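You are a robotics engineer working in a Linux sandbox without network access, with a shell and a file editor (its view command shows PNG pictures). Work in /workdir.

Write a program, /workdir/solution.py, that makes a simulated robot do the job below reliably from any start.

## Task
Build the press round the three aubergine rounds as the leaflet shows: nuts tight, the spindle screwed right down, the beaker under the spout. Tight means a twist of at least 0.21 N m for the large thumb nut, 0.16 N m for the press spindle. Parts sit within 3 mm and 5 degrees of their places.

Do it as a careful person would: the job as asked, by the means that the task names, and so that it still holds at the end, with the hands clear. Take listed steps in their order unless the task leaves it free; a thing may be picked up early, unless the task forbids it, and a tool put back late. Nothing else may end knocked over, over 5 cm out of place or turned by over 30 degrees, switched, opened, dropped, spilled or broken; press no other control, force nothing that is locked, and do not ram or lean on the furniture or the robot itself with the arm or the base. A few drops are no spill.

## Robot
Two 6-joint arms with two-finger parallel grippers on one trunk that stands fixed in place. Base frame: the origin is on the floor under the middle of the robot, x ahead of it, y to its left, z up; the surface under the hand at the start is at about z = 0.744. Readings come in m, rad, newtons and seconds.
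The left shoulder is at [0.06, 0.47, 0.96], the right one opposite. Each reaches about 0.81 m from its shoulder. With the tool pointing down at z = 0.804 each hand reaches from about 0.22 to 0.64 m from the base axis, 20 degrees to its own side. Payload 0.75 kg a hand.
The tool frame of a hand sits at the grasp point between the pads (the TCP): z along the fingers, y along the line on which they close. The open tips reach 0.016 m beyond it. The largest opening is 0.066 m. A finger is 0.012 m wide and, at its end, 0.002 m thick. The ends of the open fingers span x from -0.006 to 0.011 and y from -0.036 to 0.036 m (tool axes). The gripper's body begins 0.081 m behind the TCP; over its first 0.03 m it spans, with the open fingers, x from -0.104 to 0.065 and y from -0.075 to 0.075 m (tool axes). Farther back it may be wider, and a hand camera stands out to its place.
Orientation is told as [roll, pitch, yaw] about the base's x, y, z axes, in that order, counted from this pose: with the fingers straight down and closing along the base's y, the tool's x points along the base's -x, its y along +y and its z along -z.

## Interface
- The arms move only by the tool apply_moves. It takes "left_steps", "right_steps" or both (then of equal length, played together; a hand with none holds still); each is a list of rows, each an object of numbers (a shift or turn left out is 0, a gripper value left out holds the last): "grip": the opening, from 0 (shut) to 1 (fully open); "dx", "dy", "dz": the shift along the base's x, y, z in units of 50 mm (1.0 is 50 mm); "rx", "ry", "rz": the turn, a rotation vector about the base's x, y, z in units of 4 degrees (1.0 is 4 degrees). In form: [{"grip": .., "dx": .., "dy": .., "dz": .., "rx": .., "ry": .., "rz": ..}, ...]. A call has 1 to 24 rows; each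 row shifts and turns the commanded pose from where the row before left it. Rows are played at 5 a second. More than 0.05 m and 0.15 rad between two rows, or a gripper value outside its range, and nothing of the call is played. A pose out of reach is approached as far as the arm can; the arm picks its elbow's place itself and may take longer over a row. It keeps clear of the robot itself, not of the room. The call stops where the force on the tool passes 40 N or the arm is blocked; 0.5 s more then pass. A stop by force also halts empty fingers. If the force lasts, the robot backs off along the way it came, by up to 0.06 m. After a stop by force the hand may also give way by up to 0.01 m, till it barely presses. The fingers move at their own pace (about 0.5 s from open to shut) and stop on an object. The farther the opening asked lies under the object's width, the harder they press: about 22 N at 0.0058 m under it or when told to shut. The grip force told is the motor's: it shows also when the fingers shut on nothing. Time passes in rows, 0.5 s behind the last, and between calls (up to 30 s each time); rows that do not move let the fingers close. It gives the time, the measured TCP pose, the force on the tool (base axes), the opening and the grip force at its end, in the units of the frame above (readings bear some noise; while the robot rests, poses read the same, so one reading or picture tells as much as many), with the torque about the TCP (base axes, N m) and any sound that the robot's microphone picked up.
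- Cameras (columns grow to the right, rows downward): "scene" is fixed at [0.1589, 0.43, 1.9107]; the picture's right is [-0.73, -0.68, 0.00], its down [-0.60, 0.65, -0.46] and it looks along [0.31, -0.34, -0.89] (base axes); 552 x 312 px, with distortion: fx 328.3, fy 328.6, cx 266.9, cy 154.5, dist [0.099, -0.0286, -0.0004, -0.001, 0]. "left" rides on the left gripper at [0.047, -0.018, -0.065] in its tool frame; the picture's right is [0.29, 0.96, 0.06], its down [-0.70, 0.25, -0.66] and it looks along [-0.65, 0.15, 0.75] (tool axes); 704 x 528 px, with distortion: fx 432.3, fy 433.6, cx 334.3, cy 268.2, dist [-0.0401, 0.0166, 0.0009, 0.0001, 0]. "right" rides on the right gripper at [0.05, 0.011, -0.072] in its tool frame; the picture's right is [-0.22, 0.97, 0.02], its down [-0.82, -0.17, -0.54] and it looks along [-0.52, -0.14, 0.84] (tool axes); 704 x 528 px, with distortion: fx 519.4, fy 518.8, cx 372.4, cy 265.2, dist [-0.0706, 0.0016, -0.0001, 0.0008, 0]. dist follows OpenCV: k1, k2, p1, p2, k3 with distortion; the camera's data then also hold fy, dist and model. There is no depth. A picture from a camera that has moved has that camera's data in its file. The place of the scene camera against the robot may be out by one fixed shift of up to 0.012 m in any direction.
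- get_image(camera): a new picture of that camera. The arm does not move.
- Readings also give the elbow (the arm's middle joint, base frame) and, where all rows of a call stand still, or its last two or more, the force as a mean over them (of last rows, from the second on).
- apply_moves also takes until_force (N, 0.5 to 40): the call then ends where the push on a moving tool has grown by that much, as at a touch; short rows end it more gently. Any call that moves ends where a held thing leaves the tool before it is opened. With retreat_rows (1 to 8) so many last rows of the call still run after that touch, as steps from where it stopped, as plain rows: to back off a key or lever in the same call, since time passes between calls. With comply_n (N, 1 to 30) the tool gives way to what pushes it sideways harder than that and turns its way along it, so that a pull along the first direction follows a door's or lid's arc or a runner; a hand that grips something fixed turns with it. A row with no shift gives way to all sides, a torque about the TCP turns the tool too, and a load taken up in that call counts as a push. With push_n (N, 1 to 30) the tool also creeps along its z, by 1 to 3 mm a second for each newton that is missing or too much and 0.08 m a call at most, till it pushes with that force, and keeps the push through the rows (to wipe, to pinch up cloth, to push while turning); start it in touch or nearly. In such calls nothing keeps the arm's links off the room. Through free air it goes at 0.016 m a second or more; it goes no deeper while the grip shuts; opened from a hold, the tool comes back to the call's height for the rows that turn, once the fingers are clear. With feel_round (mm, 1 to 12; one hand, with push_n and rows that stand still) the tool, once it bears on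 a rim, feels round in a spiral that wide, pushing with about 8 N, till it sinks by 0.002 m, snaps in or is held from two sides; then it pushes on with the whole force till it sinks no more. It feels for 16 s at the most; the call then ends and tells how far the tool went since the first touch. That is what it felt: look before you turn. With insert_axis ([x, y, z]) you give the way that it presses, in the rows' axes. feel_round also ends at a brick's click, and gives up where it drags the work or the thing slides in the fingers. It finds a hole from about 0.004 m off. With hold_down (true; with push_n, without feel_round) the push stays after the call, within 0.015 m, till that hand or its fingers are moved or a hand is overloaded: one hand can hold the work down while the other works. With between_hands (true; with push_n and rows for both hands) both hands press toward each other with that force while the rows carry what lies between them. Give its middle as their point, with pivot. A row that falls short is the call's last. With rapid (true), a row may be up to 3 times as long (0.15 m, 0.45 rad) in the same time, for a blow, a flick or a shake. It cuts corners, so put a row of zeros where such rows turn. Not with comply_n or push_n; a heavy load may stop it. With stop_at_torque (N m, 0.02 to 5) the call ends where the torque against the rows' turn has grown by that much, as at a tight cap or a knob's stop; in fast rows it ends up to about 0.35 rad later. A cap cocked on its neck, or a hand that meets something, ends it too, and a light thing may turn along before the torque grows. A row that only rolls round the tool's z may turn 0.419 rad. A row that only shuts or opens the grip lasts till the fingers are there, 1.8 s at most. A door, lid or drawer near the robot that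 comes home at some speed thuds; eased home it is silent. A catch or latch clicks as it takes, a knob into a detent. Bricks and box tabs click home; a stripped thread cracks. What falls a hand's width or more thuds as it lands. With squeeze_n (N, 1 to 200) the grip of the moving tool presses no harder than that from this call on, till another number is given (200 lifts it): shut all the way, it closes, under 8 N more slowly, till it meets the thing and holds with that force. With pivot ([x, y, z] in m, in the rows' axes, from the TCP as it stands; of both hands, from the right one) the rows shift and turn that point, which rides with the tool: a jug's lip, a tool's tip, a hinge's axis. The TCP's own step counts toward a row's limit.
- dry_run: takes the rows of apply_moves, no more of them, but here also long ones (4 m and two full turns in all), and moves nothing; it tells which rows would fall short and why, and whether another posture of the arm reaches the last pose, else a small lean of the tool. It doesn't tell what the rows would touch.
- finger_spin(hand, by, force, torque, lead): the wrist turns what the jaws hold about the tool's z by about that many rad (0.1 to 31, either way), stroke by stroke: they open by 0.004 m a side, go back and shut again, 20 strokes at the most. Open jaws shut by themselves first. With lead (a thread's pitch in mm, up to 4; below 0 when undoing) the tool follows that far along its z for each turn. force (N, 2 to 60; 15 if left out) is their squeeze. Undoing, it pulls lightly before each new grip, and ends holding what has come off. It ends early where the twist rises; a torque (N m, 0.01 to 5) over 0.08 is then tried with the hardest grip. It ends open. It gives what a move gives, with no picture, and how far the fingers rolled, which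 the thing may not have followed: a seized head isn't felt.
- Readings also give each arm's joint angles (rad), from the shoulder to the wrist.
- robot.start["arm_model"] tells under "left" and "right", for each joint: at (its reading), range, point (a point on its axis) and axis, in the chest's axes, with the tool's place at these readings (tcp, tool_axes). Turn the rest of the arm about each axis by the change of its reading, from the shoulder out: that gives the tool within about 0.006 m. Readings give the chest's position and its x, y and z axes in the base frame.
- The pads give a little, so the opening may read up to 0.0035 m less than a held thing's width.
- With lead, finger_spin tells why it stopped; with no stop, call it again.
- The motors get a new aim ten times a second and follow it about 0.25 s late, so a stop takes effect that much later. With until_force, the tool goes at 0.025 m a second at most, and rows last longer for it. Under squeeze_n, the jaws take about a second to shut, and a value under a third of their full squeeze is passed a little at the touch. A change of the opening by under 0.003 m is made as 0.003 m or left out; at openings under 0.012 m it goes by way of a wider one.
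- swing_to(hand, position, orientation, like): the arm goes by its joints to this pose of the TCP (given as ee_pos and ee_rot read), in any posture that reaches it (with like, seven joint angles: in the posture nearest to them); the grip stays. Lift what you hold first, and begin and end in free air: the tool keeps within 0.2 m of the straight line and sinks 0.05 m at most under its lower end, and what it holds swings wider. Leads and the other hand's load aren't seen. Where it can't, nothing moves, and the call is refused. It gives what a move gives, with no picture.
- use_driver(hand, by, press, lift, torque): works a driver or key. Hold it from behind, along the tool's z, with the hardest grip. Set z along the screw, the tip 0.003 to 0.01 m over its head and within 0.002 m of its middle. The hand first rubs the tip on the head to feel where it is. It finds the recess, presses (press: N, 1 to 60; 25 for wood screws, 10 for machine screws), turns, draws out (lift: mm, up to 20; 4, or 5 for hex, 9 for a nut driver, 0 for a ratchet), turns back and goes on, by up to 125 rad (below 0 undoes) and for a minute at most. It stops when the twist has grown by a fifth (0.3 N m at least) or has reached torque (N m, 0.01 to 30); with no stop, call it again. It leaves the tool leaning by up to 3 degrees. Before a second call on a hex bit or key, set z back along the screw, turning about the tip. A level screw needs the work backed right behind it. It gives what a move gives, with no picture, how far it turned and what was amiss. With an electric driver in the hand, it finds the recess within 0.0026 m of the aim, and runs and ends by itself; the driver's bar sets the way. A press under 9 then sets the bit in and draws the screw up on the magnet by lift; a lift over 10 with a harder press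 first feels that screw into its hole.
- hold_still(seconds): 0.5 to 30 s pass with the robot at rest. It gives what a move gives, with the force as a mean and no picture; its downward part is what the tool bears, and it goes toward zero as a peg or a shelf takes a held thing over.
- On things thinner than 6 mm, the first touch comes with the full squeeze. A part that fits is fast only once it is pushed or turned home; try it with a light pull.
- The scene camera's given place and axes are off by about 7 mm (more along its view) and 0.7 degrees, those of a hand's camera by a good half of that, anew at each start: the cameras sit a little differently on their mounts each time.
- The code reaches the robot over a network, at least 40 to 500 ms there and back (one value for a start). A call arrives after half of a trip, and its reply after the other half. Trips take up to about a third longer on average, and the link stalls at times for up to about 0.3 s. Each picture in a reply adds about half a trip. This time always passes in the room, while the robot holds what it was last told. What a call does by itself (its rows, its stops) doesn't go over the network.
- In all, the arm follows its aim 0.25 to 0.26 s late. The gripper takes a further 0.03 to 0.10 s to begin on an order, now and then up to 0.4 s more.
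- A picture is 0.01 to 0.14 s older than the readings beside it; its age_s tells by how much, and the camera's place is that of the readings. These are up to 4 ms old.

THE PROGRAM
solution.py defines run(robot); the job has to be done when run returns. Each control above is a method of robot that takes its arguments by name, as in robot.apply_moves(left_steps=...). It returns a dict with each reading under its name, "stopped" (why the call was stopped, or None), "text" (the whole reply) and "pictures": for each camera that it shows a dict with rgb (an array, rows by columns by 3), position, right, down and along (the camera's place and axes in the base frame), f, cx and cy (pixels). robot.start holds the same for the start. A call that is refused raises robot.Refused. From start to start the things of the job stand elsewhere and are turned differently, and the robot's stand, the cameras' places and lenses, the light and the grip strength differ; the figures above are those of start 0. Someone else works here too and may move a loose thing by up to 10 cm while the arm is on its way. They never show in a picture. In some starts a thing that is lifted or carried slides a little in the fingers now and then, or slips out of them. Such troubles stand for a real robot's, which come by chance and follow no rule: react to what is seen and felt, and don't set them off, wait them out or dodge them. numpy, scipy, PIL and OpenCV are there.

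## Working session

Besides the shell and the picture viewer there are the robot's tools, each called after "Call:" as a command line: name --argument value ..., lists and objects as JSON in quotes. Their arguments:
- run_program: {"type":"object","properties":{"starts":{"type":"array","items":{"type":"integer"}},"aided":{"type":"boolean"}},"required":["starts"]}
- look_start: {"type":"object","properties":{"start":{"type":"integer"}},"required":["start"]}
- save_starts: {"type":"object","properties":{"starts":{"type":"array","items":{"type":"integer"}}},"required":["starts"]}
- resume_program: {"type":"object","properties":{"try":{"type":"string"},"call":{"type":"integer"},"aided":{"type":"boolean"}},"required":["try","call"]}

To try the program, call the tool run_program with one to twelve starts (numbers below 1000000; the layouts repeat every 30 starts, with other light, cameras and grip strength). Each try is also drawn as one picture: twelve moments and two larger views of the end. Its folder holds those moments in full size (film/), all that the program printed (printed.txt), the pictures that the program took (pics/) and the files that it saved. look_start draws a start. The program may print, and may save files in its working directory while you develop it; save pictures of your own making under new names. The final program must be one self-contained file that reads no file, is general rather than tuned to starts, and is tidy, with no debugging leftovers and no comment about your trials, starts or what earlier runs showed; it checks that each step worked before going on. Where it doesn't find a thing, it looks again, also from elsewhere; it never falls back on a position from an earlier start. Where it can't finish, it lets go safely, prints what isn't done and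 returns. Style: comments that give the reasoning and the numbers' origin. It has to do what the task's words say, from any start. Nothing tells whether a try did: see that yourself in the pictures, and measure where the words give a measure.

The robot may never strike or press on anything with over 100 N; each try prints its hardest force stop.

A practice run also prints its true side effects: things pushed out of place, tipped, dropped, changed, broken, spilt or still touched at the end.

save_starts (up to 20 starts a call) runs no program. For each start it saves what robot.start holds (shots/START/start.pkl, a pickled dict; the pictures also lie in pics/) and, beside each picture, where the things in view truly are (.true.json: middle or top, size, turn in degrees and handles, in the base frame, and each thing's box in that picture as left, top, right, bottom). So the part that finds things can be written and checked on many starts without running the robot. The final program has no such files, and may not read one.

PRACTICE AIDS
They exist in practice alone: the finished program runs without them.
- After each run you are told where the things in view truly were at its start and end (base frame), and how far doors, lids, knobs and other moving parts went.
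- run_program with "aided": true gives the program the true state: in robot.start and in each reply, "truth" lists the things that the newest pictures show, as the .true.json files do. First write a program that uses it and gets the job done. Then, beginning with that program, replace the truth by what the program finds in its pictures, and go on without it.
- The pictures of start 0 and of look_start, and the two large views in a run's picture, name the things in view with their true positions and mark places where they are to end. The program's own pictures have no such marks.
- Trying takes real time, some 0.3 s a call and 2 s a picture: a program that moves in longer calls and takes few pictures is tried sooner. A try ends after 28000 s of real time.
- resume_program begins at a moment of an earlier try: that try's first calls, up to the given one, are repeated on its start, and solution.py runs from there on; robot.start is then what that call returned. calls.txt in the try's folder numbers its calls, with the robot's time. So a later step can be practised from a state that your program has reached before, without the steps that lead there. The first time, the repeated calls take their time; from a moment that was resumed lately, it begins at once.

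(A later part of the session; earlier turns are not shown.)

```bash
cd /workdir && cat src/62_kinds.py src/65_planning.py src/70_bench.py
```

```text
# ---------------------------------------------------------------- the parts and the leaflet's steps

PAD = np.array([3.7, 0, 11.8]) * MM     # where the fingers bear, in the tool frame: 4 mm behind their ends
ROUND = 24                              # a round part is tried at so many turns


class Grasp:
    def __init__(self, tool, width, cost):
        self.tool, self.width, self.cost = tool, width, cost

    def opening(self, spare):
        """An opening in whole mm that leaves so many mm on each side."""
        return min(round(self.width / MM + 2 * spare), 66)


class Kind:
    """A kind of part. Its origin is the middle of its underside as it sits in the press.

    spins, flips: it looks the same after one so-manyth of a turn about z, and upside down.
    tilts: degrees about x and y by which it may also lie on the table.
    pinches: for each a point, the line of closing, the width there, and how much it is to be shunned.
    places: x, y, z and turn in the press. It comes in at the height `clear`, goes down `aside` off its place,
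    meets a close fit at the height `entry`, and may be let go `drop` above its place.
    """

    def __init__(self, name, shape, side, spins, flips, tilts, pinches, places, clear,
                 entry=None, aside=0, drop=0, squeeze=200, twist=None, black=None, usual=1, rocks=0.5, steady=(0,)):
        self.name, self.shape, self.side, self.spins, self.pinches = name, shape, side, spins, pinches
        self.squeeze, self.twist, self.usual, self.rocks = squeeze, twist, usual, rocks
        self.points = skin(shape.corners, 7 * MM)
        corners = np.concatenate(shape.corners)
        self.middle = UP * corners[:, 2].max() / 2
        self.radius = norm(corners - self.middle).max()
        ways_up = [np.eye(4), shift(*2 * self.middle) @ turn(EX, np.pi)][:1 + flips]
        self.likes = np.array([turn(UP, 2 * np.pi * k / spins) @ up for up in ways_up for k in range(spins)])
        self.rests = []
        for tilt in [(0, 0), *tilts]:
            T = turn([*tilt, 0], DEG) @ shift(*-self.middle)
            self.rests.append(shift(z=-put(T, corners)[:, 2].min()) @ T)
        self.steady = [self.rests[k] for k in steady]
        self.places = [shift(*np.multiply(place[:3], shape.mm)) @ turn(UP, place[3] * DEG) for place in places]
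        self.clear, self.aside, self.drop = clear * shape.mm, aside * shape.mm, drop * shape.mm
        self.entry = entry and entry * shape.mm
        self.black = black and UP * black * shape.mm

    def period(self, rest):
        """After what turn about the vertical it looks the same, lying that way."""
        if abs(rest[2, 2]) > 0.99:
            return 2 * np.pi / self.spins if self.spins < 8 else 0
        return np.pi if len(self.likes) > self.spins else 2 * np.pi

    @cached_property
    def grasps(self):
        """Each pinch from every angle, with the camera to either side, that keeps the hand off the part."""
        grasps = []
        for point, axis, width, cost in self.pinches:
            ahead = -UP if axis[2] == 0 else EX
            for angle, side in itertools.product(np.arange(-105, 106, 7.5) * DEG, (1, -1)):
                y, z = side * axis, rot(axis * angle) @ ahead
                R = np.c_[np.cross(y, z), y, z]
                grasp = Grasp(frame(R, np.multiply(point, self.shape.mm) - R @ PAD), width * self.shape.mm, cost)
                if not self.shape.holds(put(grasp.tool, np.concatenate(hand_points(grasp.opening(3))))).any():
                    grasps.append(grasp)
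        return grasps

    def misfit(self, T, goal):
        """By how many m and rad the part at T misses the goal."""
        turns = inv(goal) @ T @ self.likes
        cosine = turns[:, 2, 2] if self.spins >= 8 else (np.trace(turns, axis1=1, axis2=2) - 2) / 2
        return norm(put(T, self.middle) - put(goal, self.middle)), np.arccos(min(cosine.max(), 1))


def leaflet(scale):
    """The kinds of part in the leaflet's order."""
    def posts(z):
        return [(0, POST_Y, z, 0), (0, -POST_Y, z, 0)]

    def outward(degrees):
        return rot(UP * degrees * DEG)[:, 0]

    sleeve_top, stack_top, bar_top = BLOCK_TOP + 50, FLOOR + 3 * 18, POST_TOP + 16
    on_side = [(90, 0)]
    return [
        # Aubergine dents from 7 N on.
        Kind("aubergine round", Shape(scale).cylinder(28.7, 0, 18, bevel=1.5, top=0.3).circle(27.5, 18),
             "right", ROUND, True, on_side, [((0, 0, 9.5), EY, 58, 0), ((0, 0, 9), UP, 18, 3)],
             [(0, 0, FLOOR + 18 * k, 0) for k in range(3)], clear=stack_top, squeeze=4),
        Kind("sleeve", Shape(scale, 1.5).cylinder(12.7, 0, 50).circle(8.8, 50).circle(8.8, 0, face=-1),
             "right", ROUND, True, on_side, [((0, 0, 37), EY, 26, 0), ((0, 0, 25), EY, 26, 1), ((0, 0, 25), UP, 50, 2)],
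             posts(BLOCK_TOP), clear=STUD_TOP + 10, entry=POST_TOP, drop=4, usual=2),
        Kind("hoop", hoop_shape(scale), "right", 2, True, [],
             [(56.7 * outward(a) + z * UP, outward(a), 4, z / 4 - 1) for a in range(-60, 61, 15) for z in (6, 8.5)]
             + [((0, 72, 8), EX, 30, 4)],
             [(0, 0, sleeve_top, 0)], clear=STUD_TOP + 18, entry=POST_TOP, drop=4, rocks=4),
        Kind("stave", Shape(scale, 2).box((-5.9, 5.9), (-12.8, 12.8), (0, 100), bevel=0.7),
             "left", 2, True, [(90, 0), (0, 90)],
             [((0, 0, 88), EX, 12, 0), ((0, 0, 90), EY, 26, 0.3), ((0, 0, 62), EX, 12, 2), ((0, 0, 62), EY, 26, 2)],
             [(*46 * outward(a)[:2], SLOT_BOTTOM, a) for a in (45, 0, 90, 135, -45, 180, -90, -135)],
             clear=SLOT_BOTTOM + 112, entry=FLOOR, aside=-3, drop=6, steady=(0, 2)),
        Kind("pressing plate", Shape(scale, 2).cylinder(36.9, 0, 10, bevel=0.7).cylinder(11.4, 10, 40, bevel=0.7, foot=0.5),
             "right", ROUND, False, [(130, 0), (180, 0)], [((0, 0, 31), EY, 23, 0), ((-27, 0, 5), UP, 10, 2)],
             [(0, 0, stack_top, 0)], clear=SLOT_BOTTOM + 112),
        Kind("crossbar", crossbar_shape(scale), "left", 2, True, [(0, 28), (0, -28), (0, 90)],
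             [((0, y, 8.5), EX, 32, y / 9) for y in (0, 12, 25, 45)] + [((0, 0, 8), UP, 16, 2)],
             [(0, 0, POST_TOP, 0)], clear=STUD_TOP + 18, entry=STUD_TOP, drop=2, usual=3, rocks=5),
        Kind("thumb nut", Shape(scale, 1.5).prism(ngon(12, 15.5), 0, 16, sides=0.2).circle(4, 16).circle(4, 0, face=-1),
             "left", 12, True, on_side, [((0, 0, 9), EY, 31, 0), ((0, 0, 8), UP, 16, 2)],
             posts(bar_top), clear=STUD_TOP + 10, entry=STUD_TOP, twist=0.21),
        Kind("spindle", spindle_shape(scale), "left", 8, False, [(86, 0), (76, 0), (64, 0), (180, 0)],
             [((0, 0, 65), EY, 40.4, 0), ((0, 0, 49), EY, 12, 2), ((0, 0, 24), EY, 11, 4)],
             [(0, 0, bar_top - 36, 0)], clear=STUD_TOP + 5, entry=bar_top, twist=0.16, black=66, usual=4, rocks=7, steady=(2,)),
        Kind("beaker", Shape(scale, 2).cylinder(22, 0, 38, bevel=1).circle(19, 38),
             "right", ROUND, False, [(90, 0), (180, 0)], [((0, 0, 25), EY, 44, 0)],
             [(-90, 0, 4, 0)], clear=25, aside=-18, squeeze=10),
    ]


class Part(Body):
    def __init__(self, kind, T):
        super().__init__(kind.shape, T)
        self.kind = kind
        self.place = None

    @property
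    def middle(self):
        return put(self.T, self.kind.middle)
# ---------------------------------------------------------------- choosing grips

# What it costs when the fingertips, or the rest of the hand, keep only so many mm from other things.
CRAMP = ((-1, 0, 1.5, 3, 6, 12), (99, 3, 0.8, 0.3, 0, 0), (99, 12, 6, 2.5, 0.8, 0))
HOPELESS = 60
REGRIP = 5


def strain(arm, poses, opening, heights, rise):
    """What speaks against each tool pose, if the hand also has to reach so much higher."""
    q = arm.joints(poses)
    room = np.minimum(leeway(q), leeway(arm.joints(shift(z=rise) @ poses)))
    lean = np.arccos(np.clip(-poses[..., 2, 2], -1, 1))
    cost = 3 * np.clip(1 - room / 0.25, 0, 1) ** 2 + 0.7 * lean ** 2 + 0.2 * q[..., 3] ** 2 + 0.03 * q[..., 5] ** 2
    # Closing askew, one finger comes first and shoves the part.
    cost += 4 * abs(poses[..., 2, 1]) + 99 * (room < 0) + 99 * (lean > 92 * DEG)
    for points, prices in zip(hand_points(opening), CRAMP[1:]):
        worth = cost < HOPELESS
        cost[worth] += np.interp(heights.clearance(poses[worth], points), CRAMP[0], prices)
    return cost


def grip_costs(arm, kind, T, heights, spare, rise, slants=(0,)):
    """For each of the kind's grasps on a part at T: the least cost, and that tool pose.

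    A part at the edge of reach can be taken at a slant; it then tips into the grip as the fingers close.
    """
    poses = T @ kind.likes @ np.array([grasp.tool for grasp in kind.grasps])[:, None]
    pads, hinges = poses[..., :3, :] @ np.r_[PAD, 1], unit(np.cross(poses[..., :3, 1], UP))
    options, costs = [], []
    for slant in slants:
        R = Rotation.from_rotvec(hinges.reshape(-1, 3) * slant * DEG).as_matrix().reshape(*hinges.shape, 3)
        R = R @ poses[..., :3, :3]
        options.append(frames(R, pads - R @ PAD + UP * abs(slant) * 0.1 * MM))
        costs.append(np.full(poses.shape[:2], abs(slant) / 4))
    options, costs = np.concatenate(options, 1), np.concatenate(costs, 1)
    openings = np.array([grasp.opening(spare) for grasp in kind.grasps])
    for opening in set(openings):
        costs[openings == opening] += strain(arm, options[openings == opening], opening, heights, rise)
    best = np.arange(len(costs)), costs.argmin(1)
    return costs[best], options[best]


class Leg:
    """One carry: the arm takes the part by a grasp at a tool pose, and brings it to its goal or to a spot."""

    def __init__(self, cost, arm, grasp, pose, spot):
        self.cost, self.arm, self.grasp, self.pose, self.spot = cost, arm, grasp, pose, spot


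def first_leg(arms, part, goal, rise, heights, spots):
    """The beginning of the cheapest way to the goal, setting the part down on up to two of the spots."""
    kind = part.kind
    own = np.array([grasp.cost for grasp in kind.grasps])
    taking, poses = map(np.array, zip(*[
        grip_costs(arm, kind, part.T, heights, 5, 0.025, (0, 8, -8, 16, -16, 24, -24)) for arm in arms]))
    onward = np.array([grip_costs(arm, kind, goal, heights, 2.5, rise)[0] for arm in arms])
    # An unsteady grasp matters more where the part has to be fitted.
    onward += own
    via = np.full(onward.shape, -1)
    if (taking + own + onward).min() > (taking + own).min() + (own + onward).min() + REGRIP + 1 and len(spots):
        there = np.array([[grip_costs(arm, kind, T, heights, 5, 0.025)[0] for arm in arms] for T in spots])
        for _ in range(2):
            through = there + (there + own + onward).min((1, 2), keepdims=True) + REGRIP
            via = np.where(through.min(0) < onward, through.argmin(0), via)
            onward = np.minimum(onward, through.min(0))
    total = taking + own + onward
    best = np.unravel_index(total.argmin(), total.shape)
    return Leg(total[best], arms[best[0]], kind.grasps[best[1]], poses[best], None if via[best] < 0 else spots[via[best]])
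# ---------------------------------------------------------------- knowing what is where

class Mishap(Exception):
    """A step went wrong in a way that another attempt may mend."""


BOARD_HEIGHT = 0.755        # a first guess; the pictures give the true one
PARKED = np.array([0.27, 0.55, 1.08])
# Where the hand cameras look to survey a side of the board (mm from the press, toward that side).
SURVEY = ((-70, 190), (-70, 350), (30, 480), (170, 440), (160, 230), (50, 300))


class Bench:
    """The robot's picture of the table, and the looking that keeps it true."""

    def __init__(self, rig):
        self.rig = rig
        self.parts = []
        self.press = Body(base_shape(0.96), shift(0.55, 0, BOARD_HEIGHT))
        self.board = Body(Shape(), self.press.T)
        self.beam = Body(Shape().block((0, 170), (-800, 800), (0, 840)), np.eye(4))
        self.unknown = [Body(Shape().block((350, 950), (-700, 800), (0, 1000)), np.eye(4))]

    @property
    def table(self):
        return self.board.T[2, 3] - BOARD * self.board.shape.mm

    @property
    def bodies(self):
        return [self.board, self.press, *self.parts]

    def around(self, point, reach=0.2):
        return [self.board, self.press, *[part for part in self.parts if norm(part.middle - point) < reach]]

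    def heights(self, without=None, extra=()):
        return Heights([b for b in (*self.bodies, self.beam, *self.unknown, *extra) if b is not without], self.table)

    def room_for(self, arm):
        """The heights for one arm. The other counts as a tall pillar, so that neither gets over the other."""
        other = arm.other.body()
        other.T = shift(z=0.5)
        return self.heights(arm.held, [other])

    def move(self, arm, T, heights=None, width=None):
        if not arm.follow(route(arm, arm.joints(T), heights or self.room_for(arm)), width=width):
            raise Mishap(f"the {arm.side} arm was stopped on its way")

    def park(self, arm):
        home = frame(DOWN, PARKED * [1, arm.sign, 1])
        if norm(gap(home, arm.T)[:3]) > 0.03:
            self.move(arm, home)

    def inspect(self, arm, points, distances, slope=75 * DEG, without=None, then=None):
        """Pictures that show the points from about these distances, and from different sides.

        slope is how steeply they should look down; the last one is taken near the tool pose `then`.
        """
        target, heights = points.mean(0), self.room_for(arm)
        if arm.opening < WIDEST - 2 * MM:
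            arm.grip(WIDEST)
        poses, sights = viewpoints(arm, target, min(distances), heights)
        if not len(poses):
            raise Mishap("no place to look from")
        unseen = ~arm.in_view((points - poses[:, None, :3, 3]) @ poses[:, :3, :3])
        for body in (*self.around(target), arm.other.body()):
            if body is not without:
                eyes = put(inv(body.T), target - sights)
                unseen |= np.array([body.shape.hides(eyes, point, -MM) for point in put(inv(body.T), points)]).T
        q, ways = arm.joints(poses), unit(sights)
        cost = 4 * unseen.mean(1) + 2 * (np.arcsin(-ways[:, 2]) - slope) ** 2 + 0.1 * q[:, 3] ** 2
        pictures = []
        for distance in distances:
            travel = abs(q - arm.q).max(1)
            if then is not None:
                travel = travel * (len(pictures) == 0) + 2 * abs(q - arm.joints(then)).max(1)
            best = (cost + 8 * abs(norm(sights) - distance) + 0.25 * travel).argmin()
            self.move(arm, poses[best], heights)
            pictures.append(arm.look())
            cost += 2.5 * np.exp(-(angle_between(ways, ways[best]) / 0.7) ** 2)
        return pictures

    def set_press(self, T):
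        change = T @ inv(self.press.T)
        for body in (self.press, *[part for part in self.parts if part.place is not None]):
            body.T = change @ body.T

    def register(self, pictures, slide=1.0):
        """Fit the pictures to the press, which may have slid by some mm on its board."""
        others = self.around(self.press.T[:3, 3] + 0.1 * UP, 0.3)[2:]
        seen, spread = Body(self.press.shape, self.press.T), doubt((slide, slide, 0.05), (0.01, 0.01, 0.4 * slide))
        search(pictures, seen, spread + doubt(0.7, 0.05), others, 3000)
        priors = {seen: (self.press.T, spread), **{picture: (picture.T, doubt(0.7, 0.15)) for picture in pictures}}
        refine(pictures, [seen], priors, others)
        note("press", gap(seen.T, self.press.T) * 1000, [agreement([p], seen, others)[0] for p in pictures])
        self.set_press(seen.T)

    def view_press(self, arm):
        """Pictures of the press in postures that differ enough to tell the arm's faults apart."""
        ahead, pictures = heading(self.press.T[:3, 3] - arm.shoulder), []
        heights = self.room_for(arm)
        for toward, back, height, lean, roll in (
                (ahead, 0.22, 1.08, 0, 0), (ahead, 0.17, 0.97, 15, 0), (0, 0.17, 0.97, 15, 0),
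                (ahead / 2, 0.2, 0.93, 30, 0), (-1.2 * arm.sign, 0.2, 1.0, 20, 0),
                (ahead, 0.13, 1.08, 25, 70), (ahead, 0.16, 1.08, 25, -50)):
            T = frame(leaned(toward, lean * DEG, roll * arm.sign * DEG), self.press.T[:3, 3] * [1, 1, 0] + height * UP)
            T = shift(*-back * about(2, toward)[:, 0]) @ T
            while arm.joints(T)[2] < LOWEST[2] + 0.17:
                T = shift(*-5 * MM * about(2, ahead)[:, 0]) @ T
            self.move(arm, T, heights)
            pictures.append(arm.look())
        self.park(arm)
        arm.find_mount(pictures)
        return pictures

    def calibrate(self, tray):
        """Learn the arms' faults and the kit's scale from the press, whose tray should be at that point."""
        self.press.T = self.board.T = shift(*tray[:2], BOARD_HEIGHT)
        # Till they are found, the parts, the press and the leaflet get a wide berth.
        berth = Shape().block((-190, 300), (-600, 600), (0, 118)).block((-40, 40), (-125, 125), (0, 245))
        self.unknown = [Body(berth.block((190, 400), (-280, 280), (0, 330)), self.press.T)]
        pictures = [picture for arm in self.rig.arms for picture in self.view_press(arm)]
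        scale = 0.96
        for spread in (doubt(17, (2, 2, 4)), doubt(2, 0.7)):
            sightings, scores = [], []
            for picture in pictures:
                picture.arm.place_camera(picture)
                seen = Body(self.press.shape, self.press.T)
                search([picture], seen, spread, tries=10000)
                search([picture], seen, 0.3 * spread)
                information = refine([picture], [seen], {seen: (self.press.T, doubt(30, 5))})
                sightings.append((picture, inv(picture.T) @ seen.T, information))
                scores.append(agreement([picture], seen)[0])
            scale *= fit_faults(self.rig.arms, self.press, sightings)
            self.press.shape = base_shape(scale)
            note("calibrated", scale, np.array(scores), self.press.T[:3, 3])
        self.board, self.kinds = Body(board_shape(scale), self.press.T), leaflet(scale)
        self.unknown = [Body(Shape().block((-190, 230), (-600, 600), (0, 108)), self.press.T)]
        return pictures if np.median(scores) > 0.4 else None

    def survey(self):
        arms = self.rig.arms
        self.rig.play({arm: arm.line(frame(DOWN, [*arm.T[:2, 3], PARKED[2]]), 0.03) for arm in arms}, touching=True)
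        for arm in sorted(arms, key=lambda arm: -arm.sign * arm.T[1, 3]):
            self.park(arm)
        for arm in (None, *arms):
            if arm:
                self.move(arm, frame(leaned(-0.6 * arm.sign, 0), (0.33, 0.2 * arm.sign, 1.1)))
            pictures = self.calibrate(red_ring(arm.look() if arm else self.rig.scene(), BOARD_HEIGHT + 0.065))
            if pictures:
                break
        else:
            raise Mishap("the press's base is not to be seen")
        for arm in arms:
            for x, y in SURVEY:
                patch = [(x + dx, y * arm.sign + dy, 0) for dx, dy in ngon(6, 70)]
                pictures += self.inspect(arm, put(self.board.T, np.multiply(patch, self.board.shape.mm)), [0.3])
            self.park(arm)
        score = match(pictures, self.board, doubt((4, 4, 0.3), (0.05, 0.05, 1)), [self.press])
        note("board", score, gap(self.board.T, self.press.T) * 1000)
        for arm in arms:
            corners = put(self.board.T, [(*p, 0) for p in rectangle((-0.19, 0.29), (0.06 * arm.sign, 0.6 * arm.sign))])
            plan = Plan([picture for picture in pictures if picture.arm is arm], corners.min(0)[:2], corners.max(0)[:2])
            for kind in self.kinds:
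                if kind.side == arm.side:
                    self.discover(plan, kind, kind.rests[:kind.usual], ())
        self.unknown = []

    def missing(self, kind):
        return len(kind.places) - sum(part.kind is kind for part in self.parts)

    def settle(self, part):
        """Stand the part on what is just under it: pictures from above tell its height least well."""
        heights = self.heights(part)
        points = put(part.T, np.concatenate(part.shape.corners))
        gaps = points[:, 2] - heights.map[heights.cells(points)]
        gaps = gaps[abs(gaps) < 5 * MM]
        if len(gaps):
            part.T = shift(z=-gaps.min() - 0.5 * MM) @ part.T

    def discover(self, plan, kind, rests, ledges):
        """Add the missing parts of a kind that the plan shows, on the table, the board or at the ledges' heights."""
        grounds = [*np.linspace(self.table, self.board.T[2, 3], 3), *ledges]
        found = []
        for drawn, T in plan.places(kind, rests, grounds, self.missing(kind) + len(kind.places) + 3):
            part = Part(kind, T)
            if not self.overlaps(part):
                pictures = [picture for picture in plan.pictures if picture.shows(put(T, kind.points)).mean() > 0.3]
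                pictures = sorted(pictures, key=lambda picture: norm(picture.eye - part.middle))[:6]
                spread = doubt((2, 2, 3), (kind.rocks, kind.rocks, 8), lever=T[:3, 3] - part.middle)
                found.append((drawn + match(pictures, part, spread, self.around(part.middle), 800), part))
        note(kind.name, np.sort([score for score, _ in found])[::-1])
        for score, part in sorted(found, key=lambda pair: -pair[0]):
            if score > 0.55 and self.missing(kind) and not self.overlaps(part):
                self.parts.append(part)
                self.settle(part)

    def overlaps(self, part):
        core = part.middle + 0.9 * (put(part.T, part.kind.points) - part.middle)
        inside = [body.shape.holds(put(inv(body.T), core + 4 * MM * UP)) for body in self.around(part.middle)]
        return np.any(inside, 0).mean() > 0.12
```

```bash
cd /workdir && cat src/80_handling.py src/90_job.py dev/h.py dev/r1.py dev/d.py
```

```text
# ---------------------------------------------------------------- taking and placing

def way_out(T):
    """The steepest direction in which the fingers slide off what lies between them."""
    return unit(UP - T[2, 1] * T[:3, 1])


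class Handler(Bench):
    def go(self, arm, T, step=0.012, **how):
        if not arm.go(T, step, **how):
            raise Mishap(f"the {arm.side} arm was stopped")

    def hover(self, arm, T, within=1.2 * MM):
        for _ in range(4):
            miss = gap(arm.T, T)
            if norm(miss[:3]) + 0.05 * norm(miss[3:]) < within:
                break
            self.go(arm, T)

    def nearer_arm(self, point):
        return min(self.rig.arms, key=lambda arm: norm(point - arm.shoulder))

    def locate(self, arm, part, then=None):
        """Look at a loose part from close by. Tells whether it is still there."""
        points = put(part.T, part.kind.points[::len(part.kind.points) // 12 + 1])
        size = part.kind.radius
        pictures = self.inspect(arm, points, [0.19 + 0.6 * size, 0.13 + 0.8 * size], 62 * DEG, part, then)
        before, rocks = part.T, part.kind.rocks
        spread = doubt((3, 3, 1), (rocks / 2, rocks / 2, 4), lever=part.T[:3, 3] - part.middle)
        others = self.around(part.middle)
        match(pictures, part, spread, others)
        scores = [agreement([picture], part, others)[0] for picture in pictures]
        note("located", part.kind.name, np.array(scores), gap(part.T, before) * 1000, show=(pictures, [part], others))
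        self.settle(part)
        return scores[-1] > 0.2

    def spots(self, part, heights):
        """Poses on the free table before the board in which the part could be set down, to be taken anew."""
        kind, spots = part.kind, []
        for (x, y), rest in itertools.product(((0.27, 0.1), (0.27, -0.1), (0.3, 0.27), (0.3, -0.27)), kind.steady):
            yaws = np.arange(0, max(kind.period(rest) - 0.01, 0.01), np.pi / 4)
            spots += [shift(x, y, self.table) @ turn(UP, yaw) @ rest for yaw in yaws]
        spots = np.array(spots)
        return spots[heights.clearance(shift(z=13 * MM) @ spots, kind.points) >= 12]

    def plan(self, part, place, arms=None):
        kind, heights = part.kind, self.heights(part)
        goal = self.press.T @ place @ shift(kind.aside * (kind.entry is None), 0, kind.drop)
        leg = first_leg(self.rig.arms, part, goal, kind.clear - place[2, 3] - kind.drop, heights, self.spots(part, heights))
        note("plan", kind.name, leg.arm.side, leg.cost, leg.grasp.width * 1000, leg.grasp.tool[:3, 2], leg.pose[:3, 2], leg.spot is not None)
        return leg

    def pick(self, part, leg):
        arm, grasp = leg.arm, leg.grasp
        out = way_out(leg.pose)
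        above = shift(*25 * MM * out) @ leg.pose
        arm.grip(grasp.opening(5) * MM)
        self.move(arm, above)
        self.hover(arm, above, 2.5 * MM)
        self.go(arm, leg.pose, 0.007, touching=True)
        if norm(gap(arm.T, leg.pose)[:3]) > 1.6 * MM:
            arm.learn_lag(0.1)
            self.go(arm, leg.pose, touching=True)
        note("at grasp", gap(arm.T, leg.pose) * 1000)
        arm.grip(0, squeeze_n=part.kind.squeeze)
        note("gripped", arm.opening * 1000, grasp.width * 1000, gap(arm.T, leg.pose) * 1000)
        arm.held, arm.hold = part, inv(grasp.tool)
        self.go(arm, shift(z=25 * MM) @ leg.pose, 0.008)
        self.check_grip(arm, grasp.width)

    def check_grip(self, arm, width):
        if not max(width - 4.5 * MM, 0.6 * MM) < arm.opening < width + 4.5 * MM:
            raise Mishap(f"the {arm.held.kind.name} is not in the fingers")

    def measure(self, arm, loose=1.0):
        """See how the held part sits, with the other hand's camera from two sides and with its own."""
        part = arm.held
        points = put(part.T, part.kind.points[::len(part.kind.points) // 14 + 1])
        # The picture has to show what lies just under the part, too.
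        points = np.r_[points, points[np.argsort(points[:, 2])[:4]] - 3 * MM * UP]
        distance = 0.16 + part.kind.radius
        pictures = self.inspect(arm.other, points, [distance] * 2, 35 * DEG, part) + [arm.look()]
        self.register(pictures)
        lever = part.T[:3, 3] - put(arm.T, PAD)
        spread = loose * doubt((3, 1.5, 3), (4, 7, 3), arm.T, lever)
        others, before = self.around(part.middle), part.T
        score = match(pictures, part, spread, others, 5000)
        note("measured", score, gap(inv(arm.T) @ part.T, inv(arm.T) @ before) * 1000, show=(pictures, [part, self.press], others))
        if score < 0.2:
            raise Mishap(f"the {part.kind.name} is not seen in the fingers")
        arm.hold = inv(arm.T) @ part.T

    def best_turn(self, arm, goal, rise):
        """Of the poses that are as good as the goal, the one that the hand can best bring the part to."""
        goals = goal @ arm.held.kind.likes
        opening = min(round(arm.opening / MM) + 5, 66)
        cost = strain(arm, goals @ inv(arm.hold), opening, self.heights(arm.held), rise)
        return cost.min(), arm.held.kind.likes[cost.argmin()]

    def release(self, arm, spare=3.5 * MM):
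        arm.grip(min(arm.opening + 2 * spare, WIDEST), squeeze_n=200)
        part, arm.held = arm.held, None
        arm.go(shift(*25 * MM * way_out(arm.T)) @ arm.T, 0.008)
        return part

    def set_down(self, arm, spot):
        goal = spot @ self.best_turn(arm, spot, 0.025)[1]
        self.move(arm, shift(z=0.03) @ goal @ inv(arm.hold))
        self.measure(arm)
        self.park(arm.other)
        self.go(arm, shift(z=6 * MM) @ goal @ inv(arm.hold))
        self.go(arm, shift(z=-0.7 * MM) @ goal @ inv(arm.hold), 0.003, touching=True)
        self.release(arm, 6 * MM)

    def insert(self, arm, place):
        kind = arm.held.kind
        clear = kind.clear - place[2, 3]
        like = self.best_turn(arm, self.press.T @ place @ shift(kind.aside * (kind.entry is None), 0, kind.drop), clear - kind.drop)[1]

        def tool(height, aside=0.0):
            return self.press.T @ place @ shift(aside, 0, height) @ like @ inv(arm.hold)

        self.move(arm, tool(clear, kind.aside))
        self.measure(arm)
        low = (kind.entry - place[2, 3] if kind.entry else 0) + 4 * MM
        self.hover(arm, tool(clear, kind.aside))
        self.go(arm, tool(low, kind.aside))
        self.hover(arm, tool(low))
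        self.measure(arm, 0.4)
        if kind.entry:
            self.peck(arm, tool(low - 4 * MM))
        else:
            self.hover(arm, tool(low), 1 * MM)
        if not kind.twist:
            self.go(arm, tool(kind.drop - 0.5 * MM), 0.008, touching=True)
            note("placed", gap(arm.T, tool(kind.drop)) * 1000)
            self.release(arm)

    def peck(self, arm, mouth):
        """Dab the part down round the pose at which it meets its fit, till it goes in.

        Each dab lands a little off at random; where it was held up, the fit can't be, and the next goes
        where it is now likeliest.
        """
        grid = np.moveaxis(np.mgrid[-4:4.1:0.2, -4:4.1:0.2], 0, -1) * MM
        belief, drift = (1 + (norm(grid) / MM) ** 2) ** -2, np.zeros(2)
        for _ in range(14):
            chance = cv2.GaussianBlur(belief, (0, 0), 3)
            aim = grid[np.unravel_index(chance.argmax(), chance.shape)]
            poses = [shift(*aim - drift, z * MM) @ mouth for z in (4, 4, 2, 0.5, -1, -3, -5, -5)]
            if not arm.follow(list(arm.joints(np.array(poses))), touching=True):
                raise Mishap(f"the {arm.side} arm was stopped")
            landed = put(arm.T @ arm.hold, np.zeros(3)) - put(mouth @ arm.hold, np.zeros(3))
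            note("peck", aim * 1000, landed * 1000, self.rig.reply[arm.side + "_contact_force"])
            if landed[2] < -3 * MM:
                return
            belief *= 1 - 0.85 * np.exp(-(norm(grid - landed[:2]) / (0.6 * MM)) ** 2)
            drift += 0.35 * (landed[:2] - aim)
        raise Mishap(f"the {arm.held.kind.name} does not go in")

    def find_press(self, arm, slide):
        points = put(self.press.T, np.array([(*p, z) for p in ngon(6, 68) for z in (12, 74)]) * self.press.shape.mm)
        pictures = self.inspect(arm, points, [0.25, 0.25], 55 * DEG)
        self.register(pictures, slide)

    def slide_press(self, forward):
        """Take the press by its spout and slide it till it stands so far before its own place."""
        for _ in range(3):
            way = -forward - put(inv(self.board.T), self.press.T[:3, 3])[0]
            if abs(way) < 7 * MM:
                return True
            spout = put(self.press.T, np.array([-74, 0, 52]) * self.press.shape.mm)
            R = leaned(heading(self.press.T[:3, 0]), np.arange(20, 66, 5) * DEG)
            poses, heights = frames(R, spout - R @ PAD), self.heights()
            costs = np.array([strain(arm, poses, 26, heights, 0.02) + strain(arm, shift(max(way, 0)) @ poses, 26, Heights([], 0), 0)
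                              for arm in self.rig.arms])
            which, lean = np.unravel_index(costs.argmin(), costs.shape)
            arm, pose = self.rig.arms[which], poses[lean]
            back = shift(*self.press.T[:3, :3] @ [-0.02, 0, 0.02])
            self.park(arm.other)
            arm.grip(26 * MM)
            self.move(arm, back @ pose)
            self.hover(arm, back @ pose, 2.5 * MM)
            self.hover(arm, pose, 1.5 * MM)
            arm.grip(0, squeeze_n=200)
            start, step = arm.T, way * self.board.T[:3, 0]
            note("spout", arm.opening * 1000, costs.min())
            arm.go(shift(*step) @ start, 0.005, touching=True)
            note("slid", gap(arm.T, start) * 1000, step * 1000, self.rig.reply[arm.side + "_contact_force"], self.rig.reply["stopped"], arm.opening * 1000)
            # The soft arm trails its load; ask for that much more, then take the strain off.
            arm.go(shift(*2 * step - gap(arm.T, start)[:3] * [1, 1, 0]) @ start, 1, touching=True)
            note("slid", gap(arm.T, start) * 1000, step * 1000, self.rig.reply[arm.side + "_contact_force"], self.rig.reply["stopped"], arm.opening * 1000)
            arm.go(shift(*gap(arm.T, start)[:2]) @ start, 1, touching=True)
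            self.set_press(shift(*gap(arm.T, start)[:2]) @ self.press.T)
            arm.grip(30 * MM)
            arm.go(back @ arm.T)
            self.find_press(arm, 8)
        return False
# ---------------------------------------------------------------- the job

class Builder(Handler):
    def order(self, kind):
        """Staves get in each other's way: the one that is easiest with all others there comes last, and so on."""
        if len(kind.places) < 4:
            return kind.places
        left, order = [Part(kind, self.press.T @ place) for place in kind.places], []
        own = np.array([grasp.cost for grasp in kind.grasps])

        def cost(part):
            heights = self.heights(part, left)
            rise = kind.clear - kind.places[0][2, 3] - kind.drop
            return min((grip_costs(arm, kind, shift(z=kind.drop) @ part.T, heights, 2.5, rise)[0] + 2 * own).min()
                       + REGRIP * (arm.side != kind.side) for arm in self.rig.arms)

        while left:
            easiest = min(left, key=cost)
            left.remove(easiest)
            order.insert(0, inv(self.press.T) @ easiest.T)
        return order

    def check(self, arm, part, place):
        """Whether the part is seen to sit in its place."""
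        kind = part.kind
        part.T = self.press.T @ place
        points = put(part.T, kind.points[::len(kind.points) // 14 + 1])
        pictures = self.inspect(arm, points, [0.17 + kind.radius] * 2, 40 * DEG, part)
        self.register(pictures)
        part.T, others = self.press.T @ place, self.around(part.middle)
        score = match(pictures, part, doubt((1.5, 1.5, 6), 1.5), others, 3000)
        off, askew = kind.misfit(part.T, self.press.T @ place)
        note("checked", score, off * 1000, askew / DEG, show=(pictures, [part, self.press], others))
        return score > 0.2 and off < 2.6 * MM and askew < 4 * DEG

    def fit(self, kind, place):
        legs = {part: self.plan(part, place) for part in self.parts if part.kind is kind and part.place is None}
        part = min(legs, key=lambda part: legs[part].cost)
        leg = legs[part]
        for _ in range(4):
            self.park(leg.arm.other)
            if not self.locate(leg.arm, part, leg.pose):
                raise Mishap("gone")
            leg = self.plan(part, place)
            self.park(leg.arm.other)
            self.pick(part, leg)
            if leg.spot is None:
                break
            self.set_down(leg.arm, leg.spot)
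            leg = self.plan(part, place)
        self.insert(leg.arm, place)
        if kind.twist:
            return
        self.park(leg.arm)
        if not self.check(leg.arm.other, part, place):
            raise Mishap("misplaced")
        part.place = place
# ---- dev harness
import pickle,time,traceback,os
LOG=open('log.txt','w'); CALLS=[0]; T0=time.time(); SHOWN=[0]
np.set_printoptions(precision=2,suppress=True,linewidth=250)
def _f(a):
    if isinstance(a,(float,np.floating)): return f'{a:.3f}'
    if isinstance(a,list) and a and isinstance(a[0],(float,np.floating)): return str(np.array(a))
    return str(a)
def note(*a,show=None):
    tag=''
    if show:
        pics,bodies,others=show; ims=[]
        for p in pics:
            im=(255*(p.rgb[...,::-1]/255.)**.8).astype(np.uint8).copy()
            for b in bodies:
                o=Outline(p,b,[*bodies,*others])
                if not len(o.pixels): continue
                off,w=p.nearest_edges(o.pixels,o.normals,3)
                for u,of,ww in zip(o.pixels,off,w): cv2.circle(im,tuple(np.round(u*8).astype(int)),5,(0,255,0) if ww>0 and abs(of)<1 else (255,100,0),-1,cv2.LINE_AA,3)
            ims.append(im[::-1,::-1])
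        tag=f'v{CALLS[0]:04d}.jpg'; cv2.imwrite(tag,np.hstack(ims),[1,88])
    print(f'{CALLS[0]} {time.time()-T0:.0f}s',*map(_f,a),tag,file=LOG,flush=True)
class Counted:
    def __init__(s,r): s.r=r; s.start=r.start; s.Refused=r.Refused
    def __getattr__(s,k):
        if k.startswith('__'): raise AttributeError(k)
        def f(**a):
            out=getattr(s.r,k)(**a); CALLS[0]+=1
            if out.get('stopped'): note('STOP',out['stopped'])
            t=out.get('text','')
            for l in t.split('\n'):
                if 'sound' in l.lower() or 'heard' in l.lower(): note('SOUND',l[:200])
            if out.get('truth'):
                for t in out['truth']: print(CALLS[0],t,file=TR,flush=True)
            return out
        return f
    def __reduce__(s): return (int,(0,))
TR=open('truth.txt','w')
class _P(pickle.Pickler):
    def persistent_id(s,o):
        if isinstance(o,type) and globals().get(o.__name__) is o and o.__module__==Body.__module__: return o.__name__
class _U(pickle.Unpickler):
    def persistent_load(s,k): return globals()[k]
def save(b,name):
    _P(open(f'cp_{name}.pkl','wb')).dump((CALLS[0],b)); note('CHECKPOINT',name)
def load(robot,f):
    CALLS[0],b=_U(open(f,'rb')).load(); b.rig.robot=Counted(robot); s=b.board.shape.mm/MM
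    new={k.name:k for k in leaflet(s)}; b.kinds=list(new.values()); b.press.shape=base_shape(s); b.board.shape=board_shape(s)
    for p in b.parts: p.kind=new[p.kind.name]; p.shape=p.kind.shape
    return b
def run(robot):
    b=Builder(Rig(Counted(robot)))
    try:
        b.survey(); save(b,'survey')
        b.slide_press(90*b.press.shape.mm); save(b,'slid')
        for k in b.kinds[:6]:
            for i,pl in enumerate(b.order(k)):
                b.fit(k,pl); save(b,k.name.split()[-1]+str(i))
    except Exception as e:
        note(traceback.format_exc()); print(repr(e))
# dev: load all of src into this namespace, plus drawing and shape fitting helpers
import glob,pickle,json,sys,time,os
for _f in sorted(glob.glob('/workdir/src/*.py')): exec(compile(open(_f).read(),_f,'exec'))
np.set_printoptions(precision=4,suppress=True,linewidth=200)
if os.path.exists('tmp/a.png'): os.remove('tmp/a.png')
def toolpose(r,h): return frame(Rotation.from_euler('xyz',r[h+'_ee_rot']).as_matrix()@np.diag([-1.,1,-1]),r[h+'_ee_pos'])
def draw(pic,bodies,z=2,pad=30,others=(),flip=True,text=None):
    im=cv2.resize(pic.rgb[...,::-1],None,fx=z,fy=z,interpolation=cv2.INTER_CUBIC); us=[np.zeros((0,2))]
    im=(255*(im/255.)**.75).astype(np.uint8)
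    for b in bodies:
        o=Outline(pic,b,[*bodies,*others]); us.append(o.pixels)
        if not len(o.pixels): continue
        off,w=pic.nearest_edges(o.pixels,o.normals,3)
        for p,of,ww in zip(o.pixels,off,w): cv2.circle(im,tuple(np.round(((p+.5)*z-.5)*8).astype(int)),6,(0,255,0) if ww>0 and abs(of)<1 else (255,100,0),-1,cv2.LINE_AA,3)
    u=np.vstack(us)
    if pad and len(u):
        a=np.maximum(u.min(0)-pad,0).astype(int)*z; b=(u.max(0)+pad).astype(int)*z; im=im[a[1]:b[1],a[0]:b[0]]
    im=im[::-1,::-1].copy() if flip else im
    return im
def mosaic(ims,cols,w,h,name='tmp/a.png',texts=None):
    o=np.zeros(((len(ims)+cols-1)//cols*h,cols*w,3),np.uint8)
    for k,i in enumerate(ims):
        z=min(w/i.shape[1],h/i.shape[0]); i=cv2.resize(i,(int(i.shape[1]*z),int(i.shape[0]*z)),interpolation=cv2.INTER_AREA if z<1 else cv2.INTER_CUBIC)
        if texts: cv2.putText(i,str(texts[k]),(3,13),0,.45,(0,255,255),1,cv2.LINE_AA)
        o[k//cols*h:k//cols*h+i.shape[0],k%cols*w:k%cols*w+i.shape[1]]=i
    cv2.imwrite(name,o)
_count=Shape.count
def shapefit(build,par,views,reaches,fixed=(),sig=3.,quiet=False):
    """views: (picture, body, prior T, doubt, build args, others); shape parameters (mm) are shared"""
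    from types import SimpleNamespace as NS
    names=[k for k in par if k not in fixed]; p0=dict(par); m=len(names)
    for K in reaches:
        cache={}
        def shapes(args):
            if args not in cache:
                rec=[]; Shape.count=lambda s,l:(rec.append(_count(s,l)),rec[-1])[1]
                out=[build(NS(**par),*args)]
                for k in names:
                    it=iter(rec); Shape.count=lambda s,l:next(it)
                    out.append(build(NS(**{**par,k:par[k]+.01}),*args))
                Shape.count=_count; cache[args]=out
            return cache[args]
        H=np.eye(m)/sig**2; g=np.array([p0[k]-par[k] for k in names])/sig**2; back=[]; good=[]
        for pics,b,T0,sp,args,others in views:
            sh=shapes(args); b.shape=sh[0]; L=[]
            for pic in (pics if isinstance(pics,list) else [pics]):
                o=Outline(pic,b,others)
                if len(o.points)<5: continue
                eye=put(inv(b.T),pic.eye); P=put(b.T,sh[0].edges(eye)[0])
                from scipy.spatial import cKDTree
                idx=cKDTree(P).query(o.points)[1]
                off,w=pic.nearest_edges(o.pixels,o.normals,K); good.append(np.mean((w>0)&(abs(off)<1)))
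                w=w*o.weight/(1+(off/(K*.4))**2)**2
                A=np.array([((pic.pixels(put(b.T,a.edges(eye)[0][idx]))-o.pixels)*o.normals).sum(1)/.01 for a in sh[1:]]).reshape(m,len(idx)).T
                A[abs(A)>60]=0
                L.append((A,np.einsum('nkp,np->nk',pic.pixel_rates(o.points,b.T[:3,3]),o.normals),w,off))
            if not L: continue
            A,B,w,off=map(np.concatenate,zip(*L))
            S=np.linalg.inv(sp@sp.T); Hb=np.linalg.inv(B.T@(B*w[:,None])+S); gb=B.T@(w*off)+S@gap(T0,b.T); C=A.T@(B*w[:,None])
            H+=A.T@(A*w[:,None])-C@Hb@C.T; g+=A.T@(w*off)-C@Hb@gb; back.append((b,Hb,gb,C))
        x=np.linalg.solve(H,g) if m else np.zeros(0)
        for j,k in enumerate(names): par[k]+=x[j]
        for b,Hb,gb,C in back: b.T=nudged(b.T,Hb@(gb-C.T@x))
    if m and not quiet:
        sd=np.sqrt(np.diag(np.linalg.inv(H))); print(', '.join(f'{k}={par[k]:.2f}'+(f'(~{sd[j]:.1f})' if sd[j]>.25 else '') for j,k in enumerate(names)))
    return np.array(good)
def mkpic(d):
    T=d['T']; p=Picture(dict(rgb=cv2.imdecode(d['png'],1),f=d['focal'][0],fy=d['focal'][1],cx=d['centre'][0],cy=d['centre'][1],dist=d['dist'],right=T[:3,0],down=T[:3,1],along=T[:3,2],position=T[:3,3]))
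    p.cover(fingers_shape(d['opening']),d['tool']); p.side=d['side']; return p
def survey(n,run='014'):
    S=pickle.load(open(f'runs/{run}_start{n}/survey.pkl','rb')); S['P']=[mkpic(d) for d in S['pics']]; return S
def truth(n):
    out={}
    for f in glob.glob(f'shots/{n}/pics/*.true.json'):
        for t in json.load(open(f))['things']: out[(t['name'],tuple(t['centre']))]=t
    return list(out.values())
def ortho(P,z,x=(.35,.85),y=(-.5,.65),res=.0007):
    G=np.stack(np.meshgrid(np.arange(x[1],x[0],-res),np.arange(y[1],y[0],-res),[z],indexing='ij'),-1)[:,:,0]
    out=np.zeros((*G.shape[:2],3),np.uint8); best=np.zeros(G.shape[:2])
    for p in P:
        u=p.pixels(G); w=unit(p.eye-G)[...,2]*p.free[p.cells(u)]; r=cv2.remap(p.rgb,u.astype(np.float32),None,cv2.INTER_LINEAR)
        m=w>best; out[m]=r[m]; best[m]=w[m]
    return out[...,::-1].copy()
def crops(P,pt,r,k=3,size=300):
    out=[]
    ring=np.array(pt)+r*.7*np.r_[np.eye(3),-np.eye(3),[[0,0,0]]]
    for p in sorted([p for p in P if p.shows(ring).sum()>=6],key=lambda p:norm(p.eye-pt)/p.K[0,0])[:k]:
        u=p.pixels(np.array(pt)); z=size/2/(r*p.K[0,0]/norm(p.eye-pt))
        im=cv2.warpAffine(p.rgb[...,::-1],np.array([[-z,0,size/2+z*u[0]],[0,-z,size/2+z*u[1]]]),(size,size),flags=cv2.INTER_CUBIC)
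        out.append((255*(im/255.)**.7).astype(np.uint8))
    return out
def layout(n):
    T=truth(n); s=max([t['size'] for t in T if 'hoop' in t['name']][0])/.2
    r=sorted([t for t in T if 'round' in t['name']],key=lambda t:t['centre'][1])[0]
    R=turn(UP,(r['yaw']+90)*DEG); B=shift(*r['centre'][:2],r['foot_top_z'][0])@R@shift(.089*s,.357*s)
    return s,B,T
```

View /workdir/start0/pics/000_scene.png

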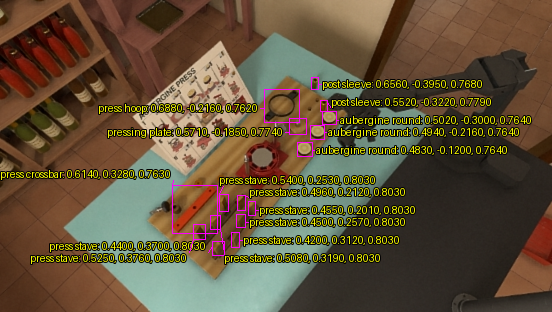

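Call:
run_program --starts '[0]' --aided true

```text
start 0: the program ran to its end; ended at 313 s after 150 calls; force stops 0; side effects: none; picture: runs/015_start0/film.png
truly, at the start (base frame, m): aubergine round middle [0.483, -0.12, 0.764], turned -15.0 degrees; aubergine round middle [0.494, -0.216, 0.764], turned -85.0 degrees; aubergine round middle [0.502, -0.3, 0.764], turned -85.0 degrees; post sleeve middle [0.552, -0.322, 0.779], turned 158.0 degrees; post sleeve middle [0.656, -0.395, 0.768], turned 140.0 degrees; press hoop middle [0.688, -0.216, 0.762], turned -90.0 degrees; press stave middle [0.455, 0.201, 0.803], turned 95.0 degrees; press stave middle [0.45, 0.257, 0.803], turned 95.0 degrees; press stave middle [0.42, 0.312, 0.803], turned 110.0 degrees; press stave middle [0.44, 0.37, 0.803], turned -85.0 degrees; press stave middle [0.496, 0.212, 0.803], turned 90.0 degrees; press stave middle [0.54, 0.253, 0.803], turned 114.0 degrees; press stave middle [0.508, 0.319, 0.803], turned 92.0 degrees; press stave middle [0.525, 0.376, 0.803], turned 103.0 degrees; pressing plate middle [0.571, -0.185, 0.774], turned 66.0 degrees; press crossbar middle [0.614, 0.328, 0.763], turned -85.0 degrees
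truly, at the end (base frame, m): aubergine round middle [0.483, -0.12, 0.764], turned -15.0 degrees; aubergine round middle [0.482, 0.001, 0.774], turned -172.0 degrees; aubergine round middle [0.502, -0.3, 0.764], turned -85.0 degrees; post sleeve middle [0.552, -0.322, 0.779], turned 158.0 degrees; post sleeve middle [0.656, -0.395, 0.768], turned 140.0 degrees; press hoop middle [0.688, -0.216, 0.762], turned -90.0 degrees; press stave middle [0.455, 0.201, 0.803], turned 95.0 degrees; press stave middle [0.45, 0.257, 0.803], turned 95.0 degrees; press stave middle [0.42, 0.312, 0.803], turned 110.0 degrees; press stave middle [0.439, 0.37, 0.803], turned -85.0 degrees; press stave middle [0.496, 0.212, 0.803], turned 90.0 degrees; press stave middle [0.54, 0.253, 0.803], turned 114.0 degrees; press stave middle [0.508, 0.319, 0.803], turned 92.0 degrees; press stave middle [0.525, 0.376, 0.803], turned 103.0 degrees; pressing plate middle [0.571, -0.185, 0.774], turned 66.0 degrees; press crossbar middle [0.614, 0.328, 0.763], turned -85.0 degrees
Mishap('misplaced')
```

```bash
cd /workdir && cat runs/015_start0/log.txt; ls runs/015_start0; tail -5 runs/015_start0/calls.txt
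```

```text
35 74s calibrated 0.940 [0.64 0.67 0.65 0.63 0.64 0.66 0.63 0.62 0.62 0.66 0.59 0.58 0.64 0.64] [0.56 0.04 0.76] 
35 76s calibrated 0.940 [0.64 0.67 0.65 0.63 0.64 0.66 0.63 0.62 0.62 0.65 0.59 0.58 0.64 0.64] [0.56 0.04 0.76] 
62 127s board 0.553 [-0.35 -0.13 -1.57  0.27 -0.14  1.56] 
62 128s stave [1.21 1.13 1.08 1.08 1.07 1.06 1.04 1.02 0.59 0.58 0.54 0.54 0.37 0.34] 
62 133s crossbar [1.42 0.77 0.76 0.76 0.76] 
62 133s thumb nut [1.23 1.14] 
62 138s spindle [0.46] 
62 138s aubergine round [1.46 1.45 1.38 0.57] 
62 140s sleeve [1.36 1.26 0.58] 
62 141s hoop [1.27] 
62 142s pressing plate [1.22 0.4 ] 
62 142s beaker [1.35] 
62 142s CHECKPOINT survey 
67 163s spout 15.000 1.885 
68 171s STOP stopped in row 8 (left hand): the held thing left the tool; the commanded pose is now the measured one 
68 171s slid [-38.8   -3.08  -0.47  -4.14  -5.26  -4.69] [-84.56  -8.07  -0.01] [-3.   5.9  0.3] stopped in row 8 (left hand): the held thing left the tool; the commanded pose is now the measured one 0.000 
69 172s slid [-128.11  -17.74   11.74  -18.41  -12.29   -2.48] [-84.56  -8.07  -0.01] [  6.5 -13.8  -5.1] None 0.000 
79 193s press [  1.1  -13.35   0.     0.    -0.    29.86] [0.07 0.11] 
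91 212s spout 0.000 1.910 
92 214s slid [41.62  3.43  0.23  6.92  1.83  3.18] [41.81  3.99  0.01] [-10.4 -18.2   1.5] None 0.000 
93 215s slid [41.1   3.93  0.22  5.09  1.59  4.58] [41.81  3.99  0.01] [ -6.4 -13.2   1.7] None 0.000 
102 231s press [  6.49 -12.36  -0.    -0.     0.   -47.66] [0.07 0.09] 
102 231s CHECKPOINT slid 
102 231s plan aubergine round right 2.620 54.506 [ 0.61  0.   -0.79] [ 0.    0.61 -0.79] False 
102 231s plan aubergine round right 2.674 54.506 [ 0.61  0.   -0.79] [ 0.16  0.59 -0.79] False 
102 231s plan aubergine round right 3.061 54.506 [ 0.5   0.   -0.87] [ 0.   -0.5  -0.87] False 
108 247s located aubergine round [0.37 0.65] [ 0.65  0.42  0.3  -1.27  0.36 -1.03] v0108.jpg
108 247s plan aubergine round right 2.617 54.506 [ 0.61  0.   -0.79] [ 0.    0.61 -0.79] False 
113 256s at grasp [-0.81 -0.24 -0.65 -1.14  3.6   2.3 ] 
114 259s gripped 52.900 54.506 [-0.71 -0.23 -0.65 -1.13  3.6   2.31] 
125 308s press [ 2.06  0.43 -0.01 -0.01  0.01 -7.66] [0.03 0.02 0.07] 
125 308s measured 0.669 [ 1.26  0.26 -1.68 11.93 -4.79 14.09] v0125.jpg
136 339s press [-1.22 -0.01  0.   -0.   -0.01  0.58] [0.03 0.03 0.04] 
136 339s measured 0.637 [-0.59  0.3   0.89 -3.53 -4.1  -0.32] v0136.jpg
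140 345s placed [ 0.16 -0.43  1.29 -2.01 -1.53  0.13] 
150 373s press [ 0.32 -0.27 -0.   -0.   -0.    6.02] [0.02 0.08] 
150 373s checked 0.074 2.168 0.165 v0150.jpg
150 373s Traceback (most recent call last):
  File "solution.py", line 1754, in run
    b.fit(k,pl); save(b,k.name.split()[-1]+str(i))
    ~~~~~^^^^^^
  File "solution.py", line 1691, in fit
    raise Mishap("misplaced")
<run_path>.Mishap: misplaced
 
calls.txt
cp_slid.pkl
cp_survey.pkl
film
film.png
log.txt
pics
printed.txt
solution.py
truth.txt
v0108.jpg
v0125.jpg
v0136.jpg
v0150.jpg
146 304.6 s apply_moves
147 304.6 s get_image
148 310.0 s apply_moves
149 313.0 s apply_moves
150 313.0 s get_image
```

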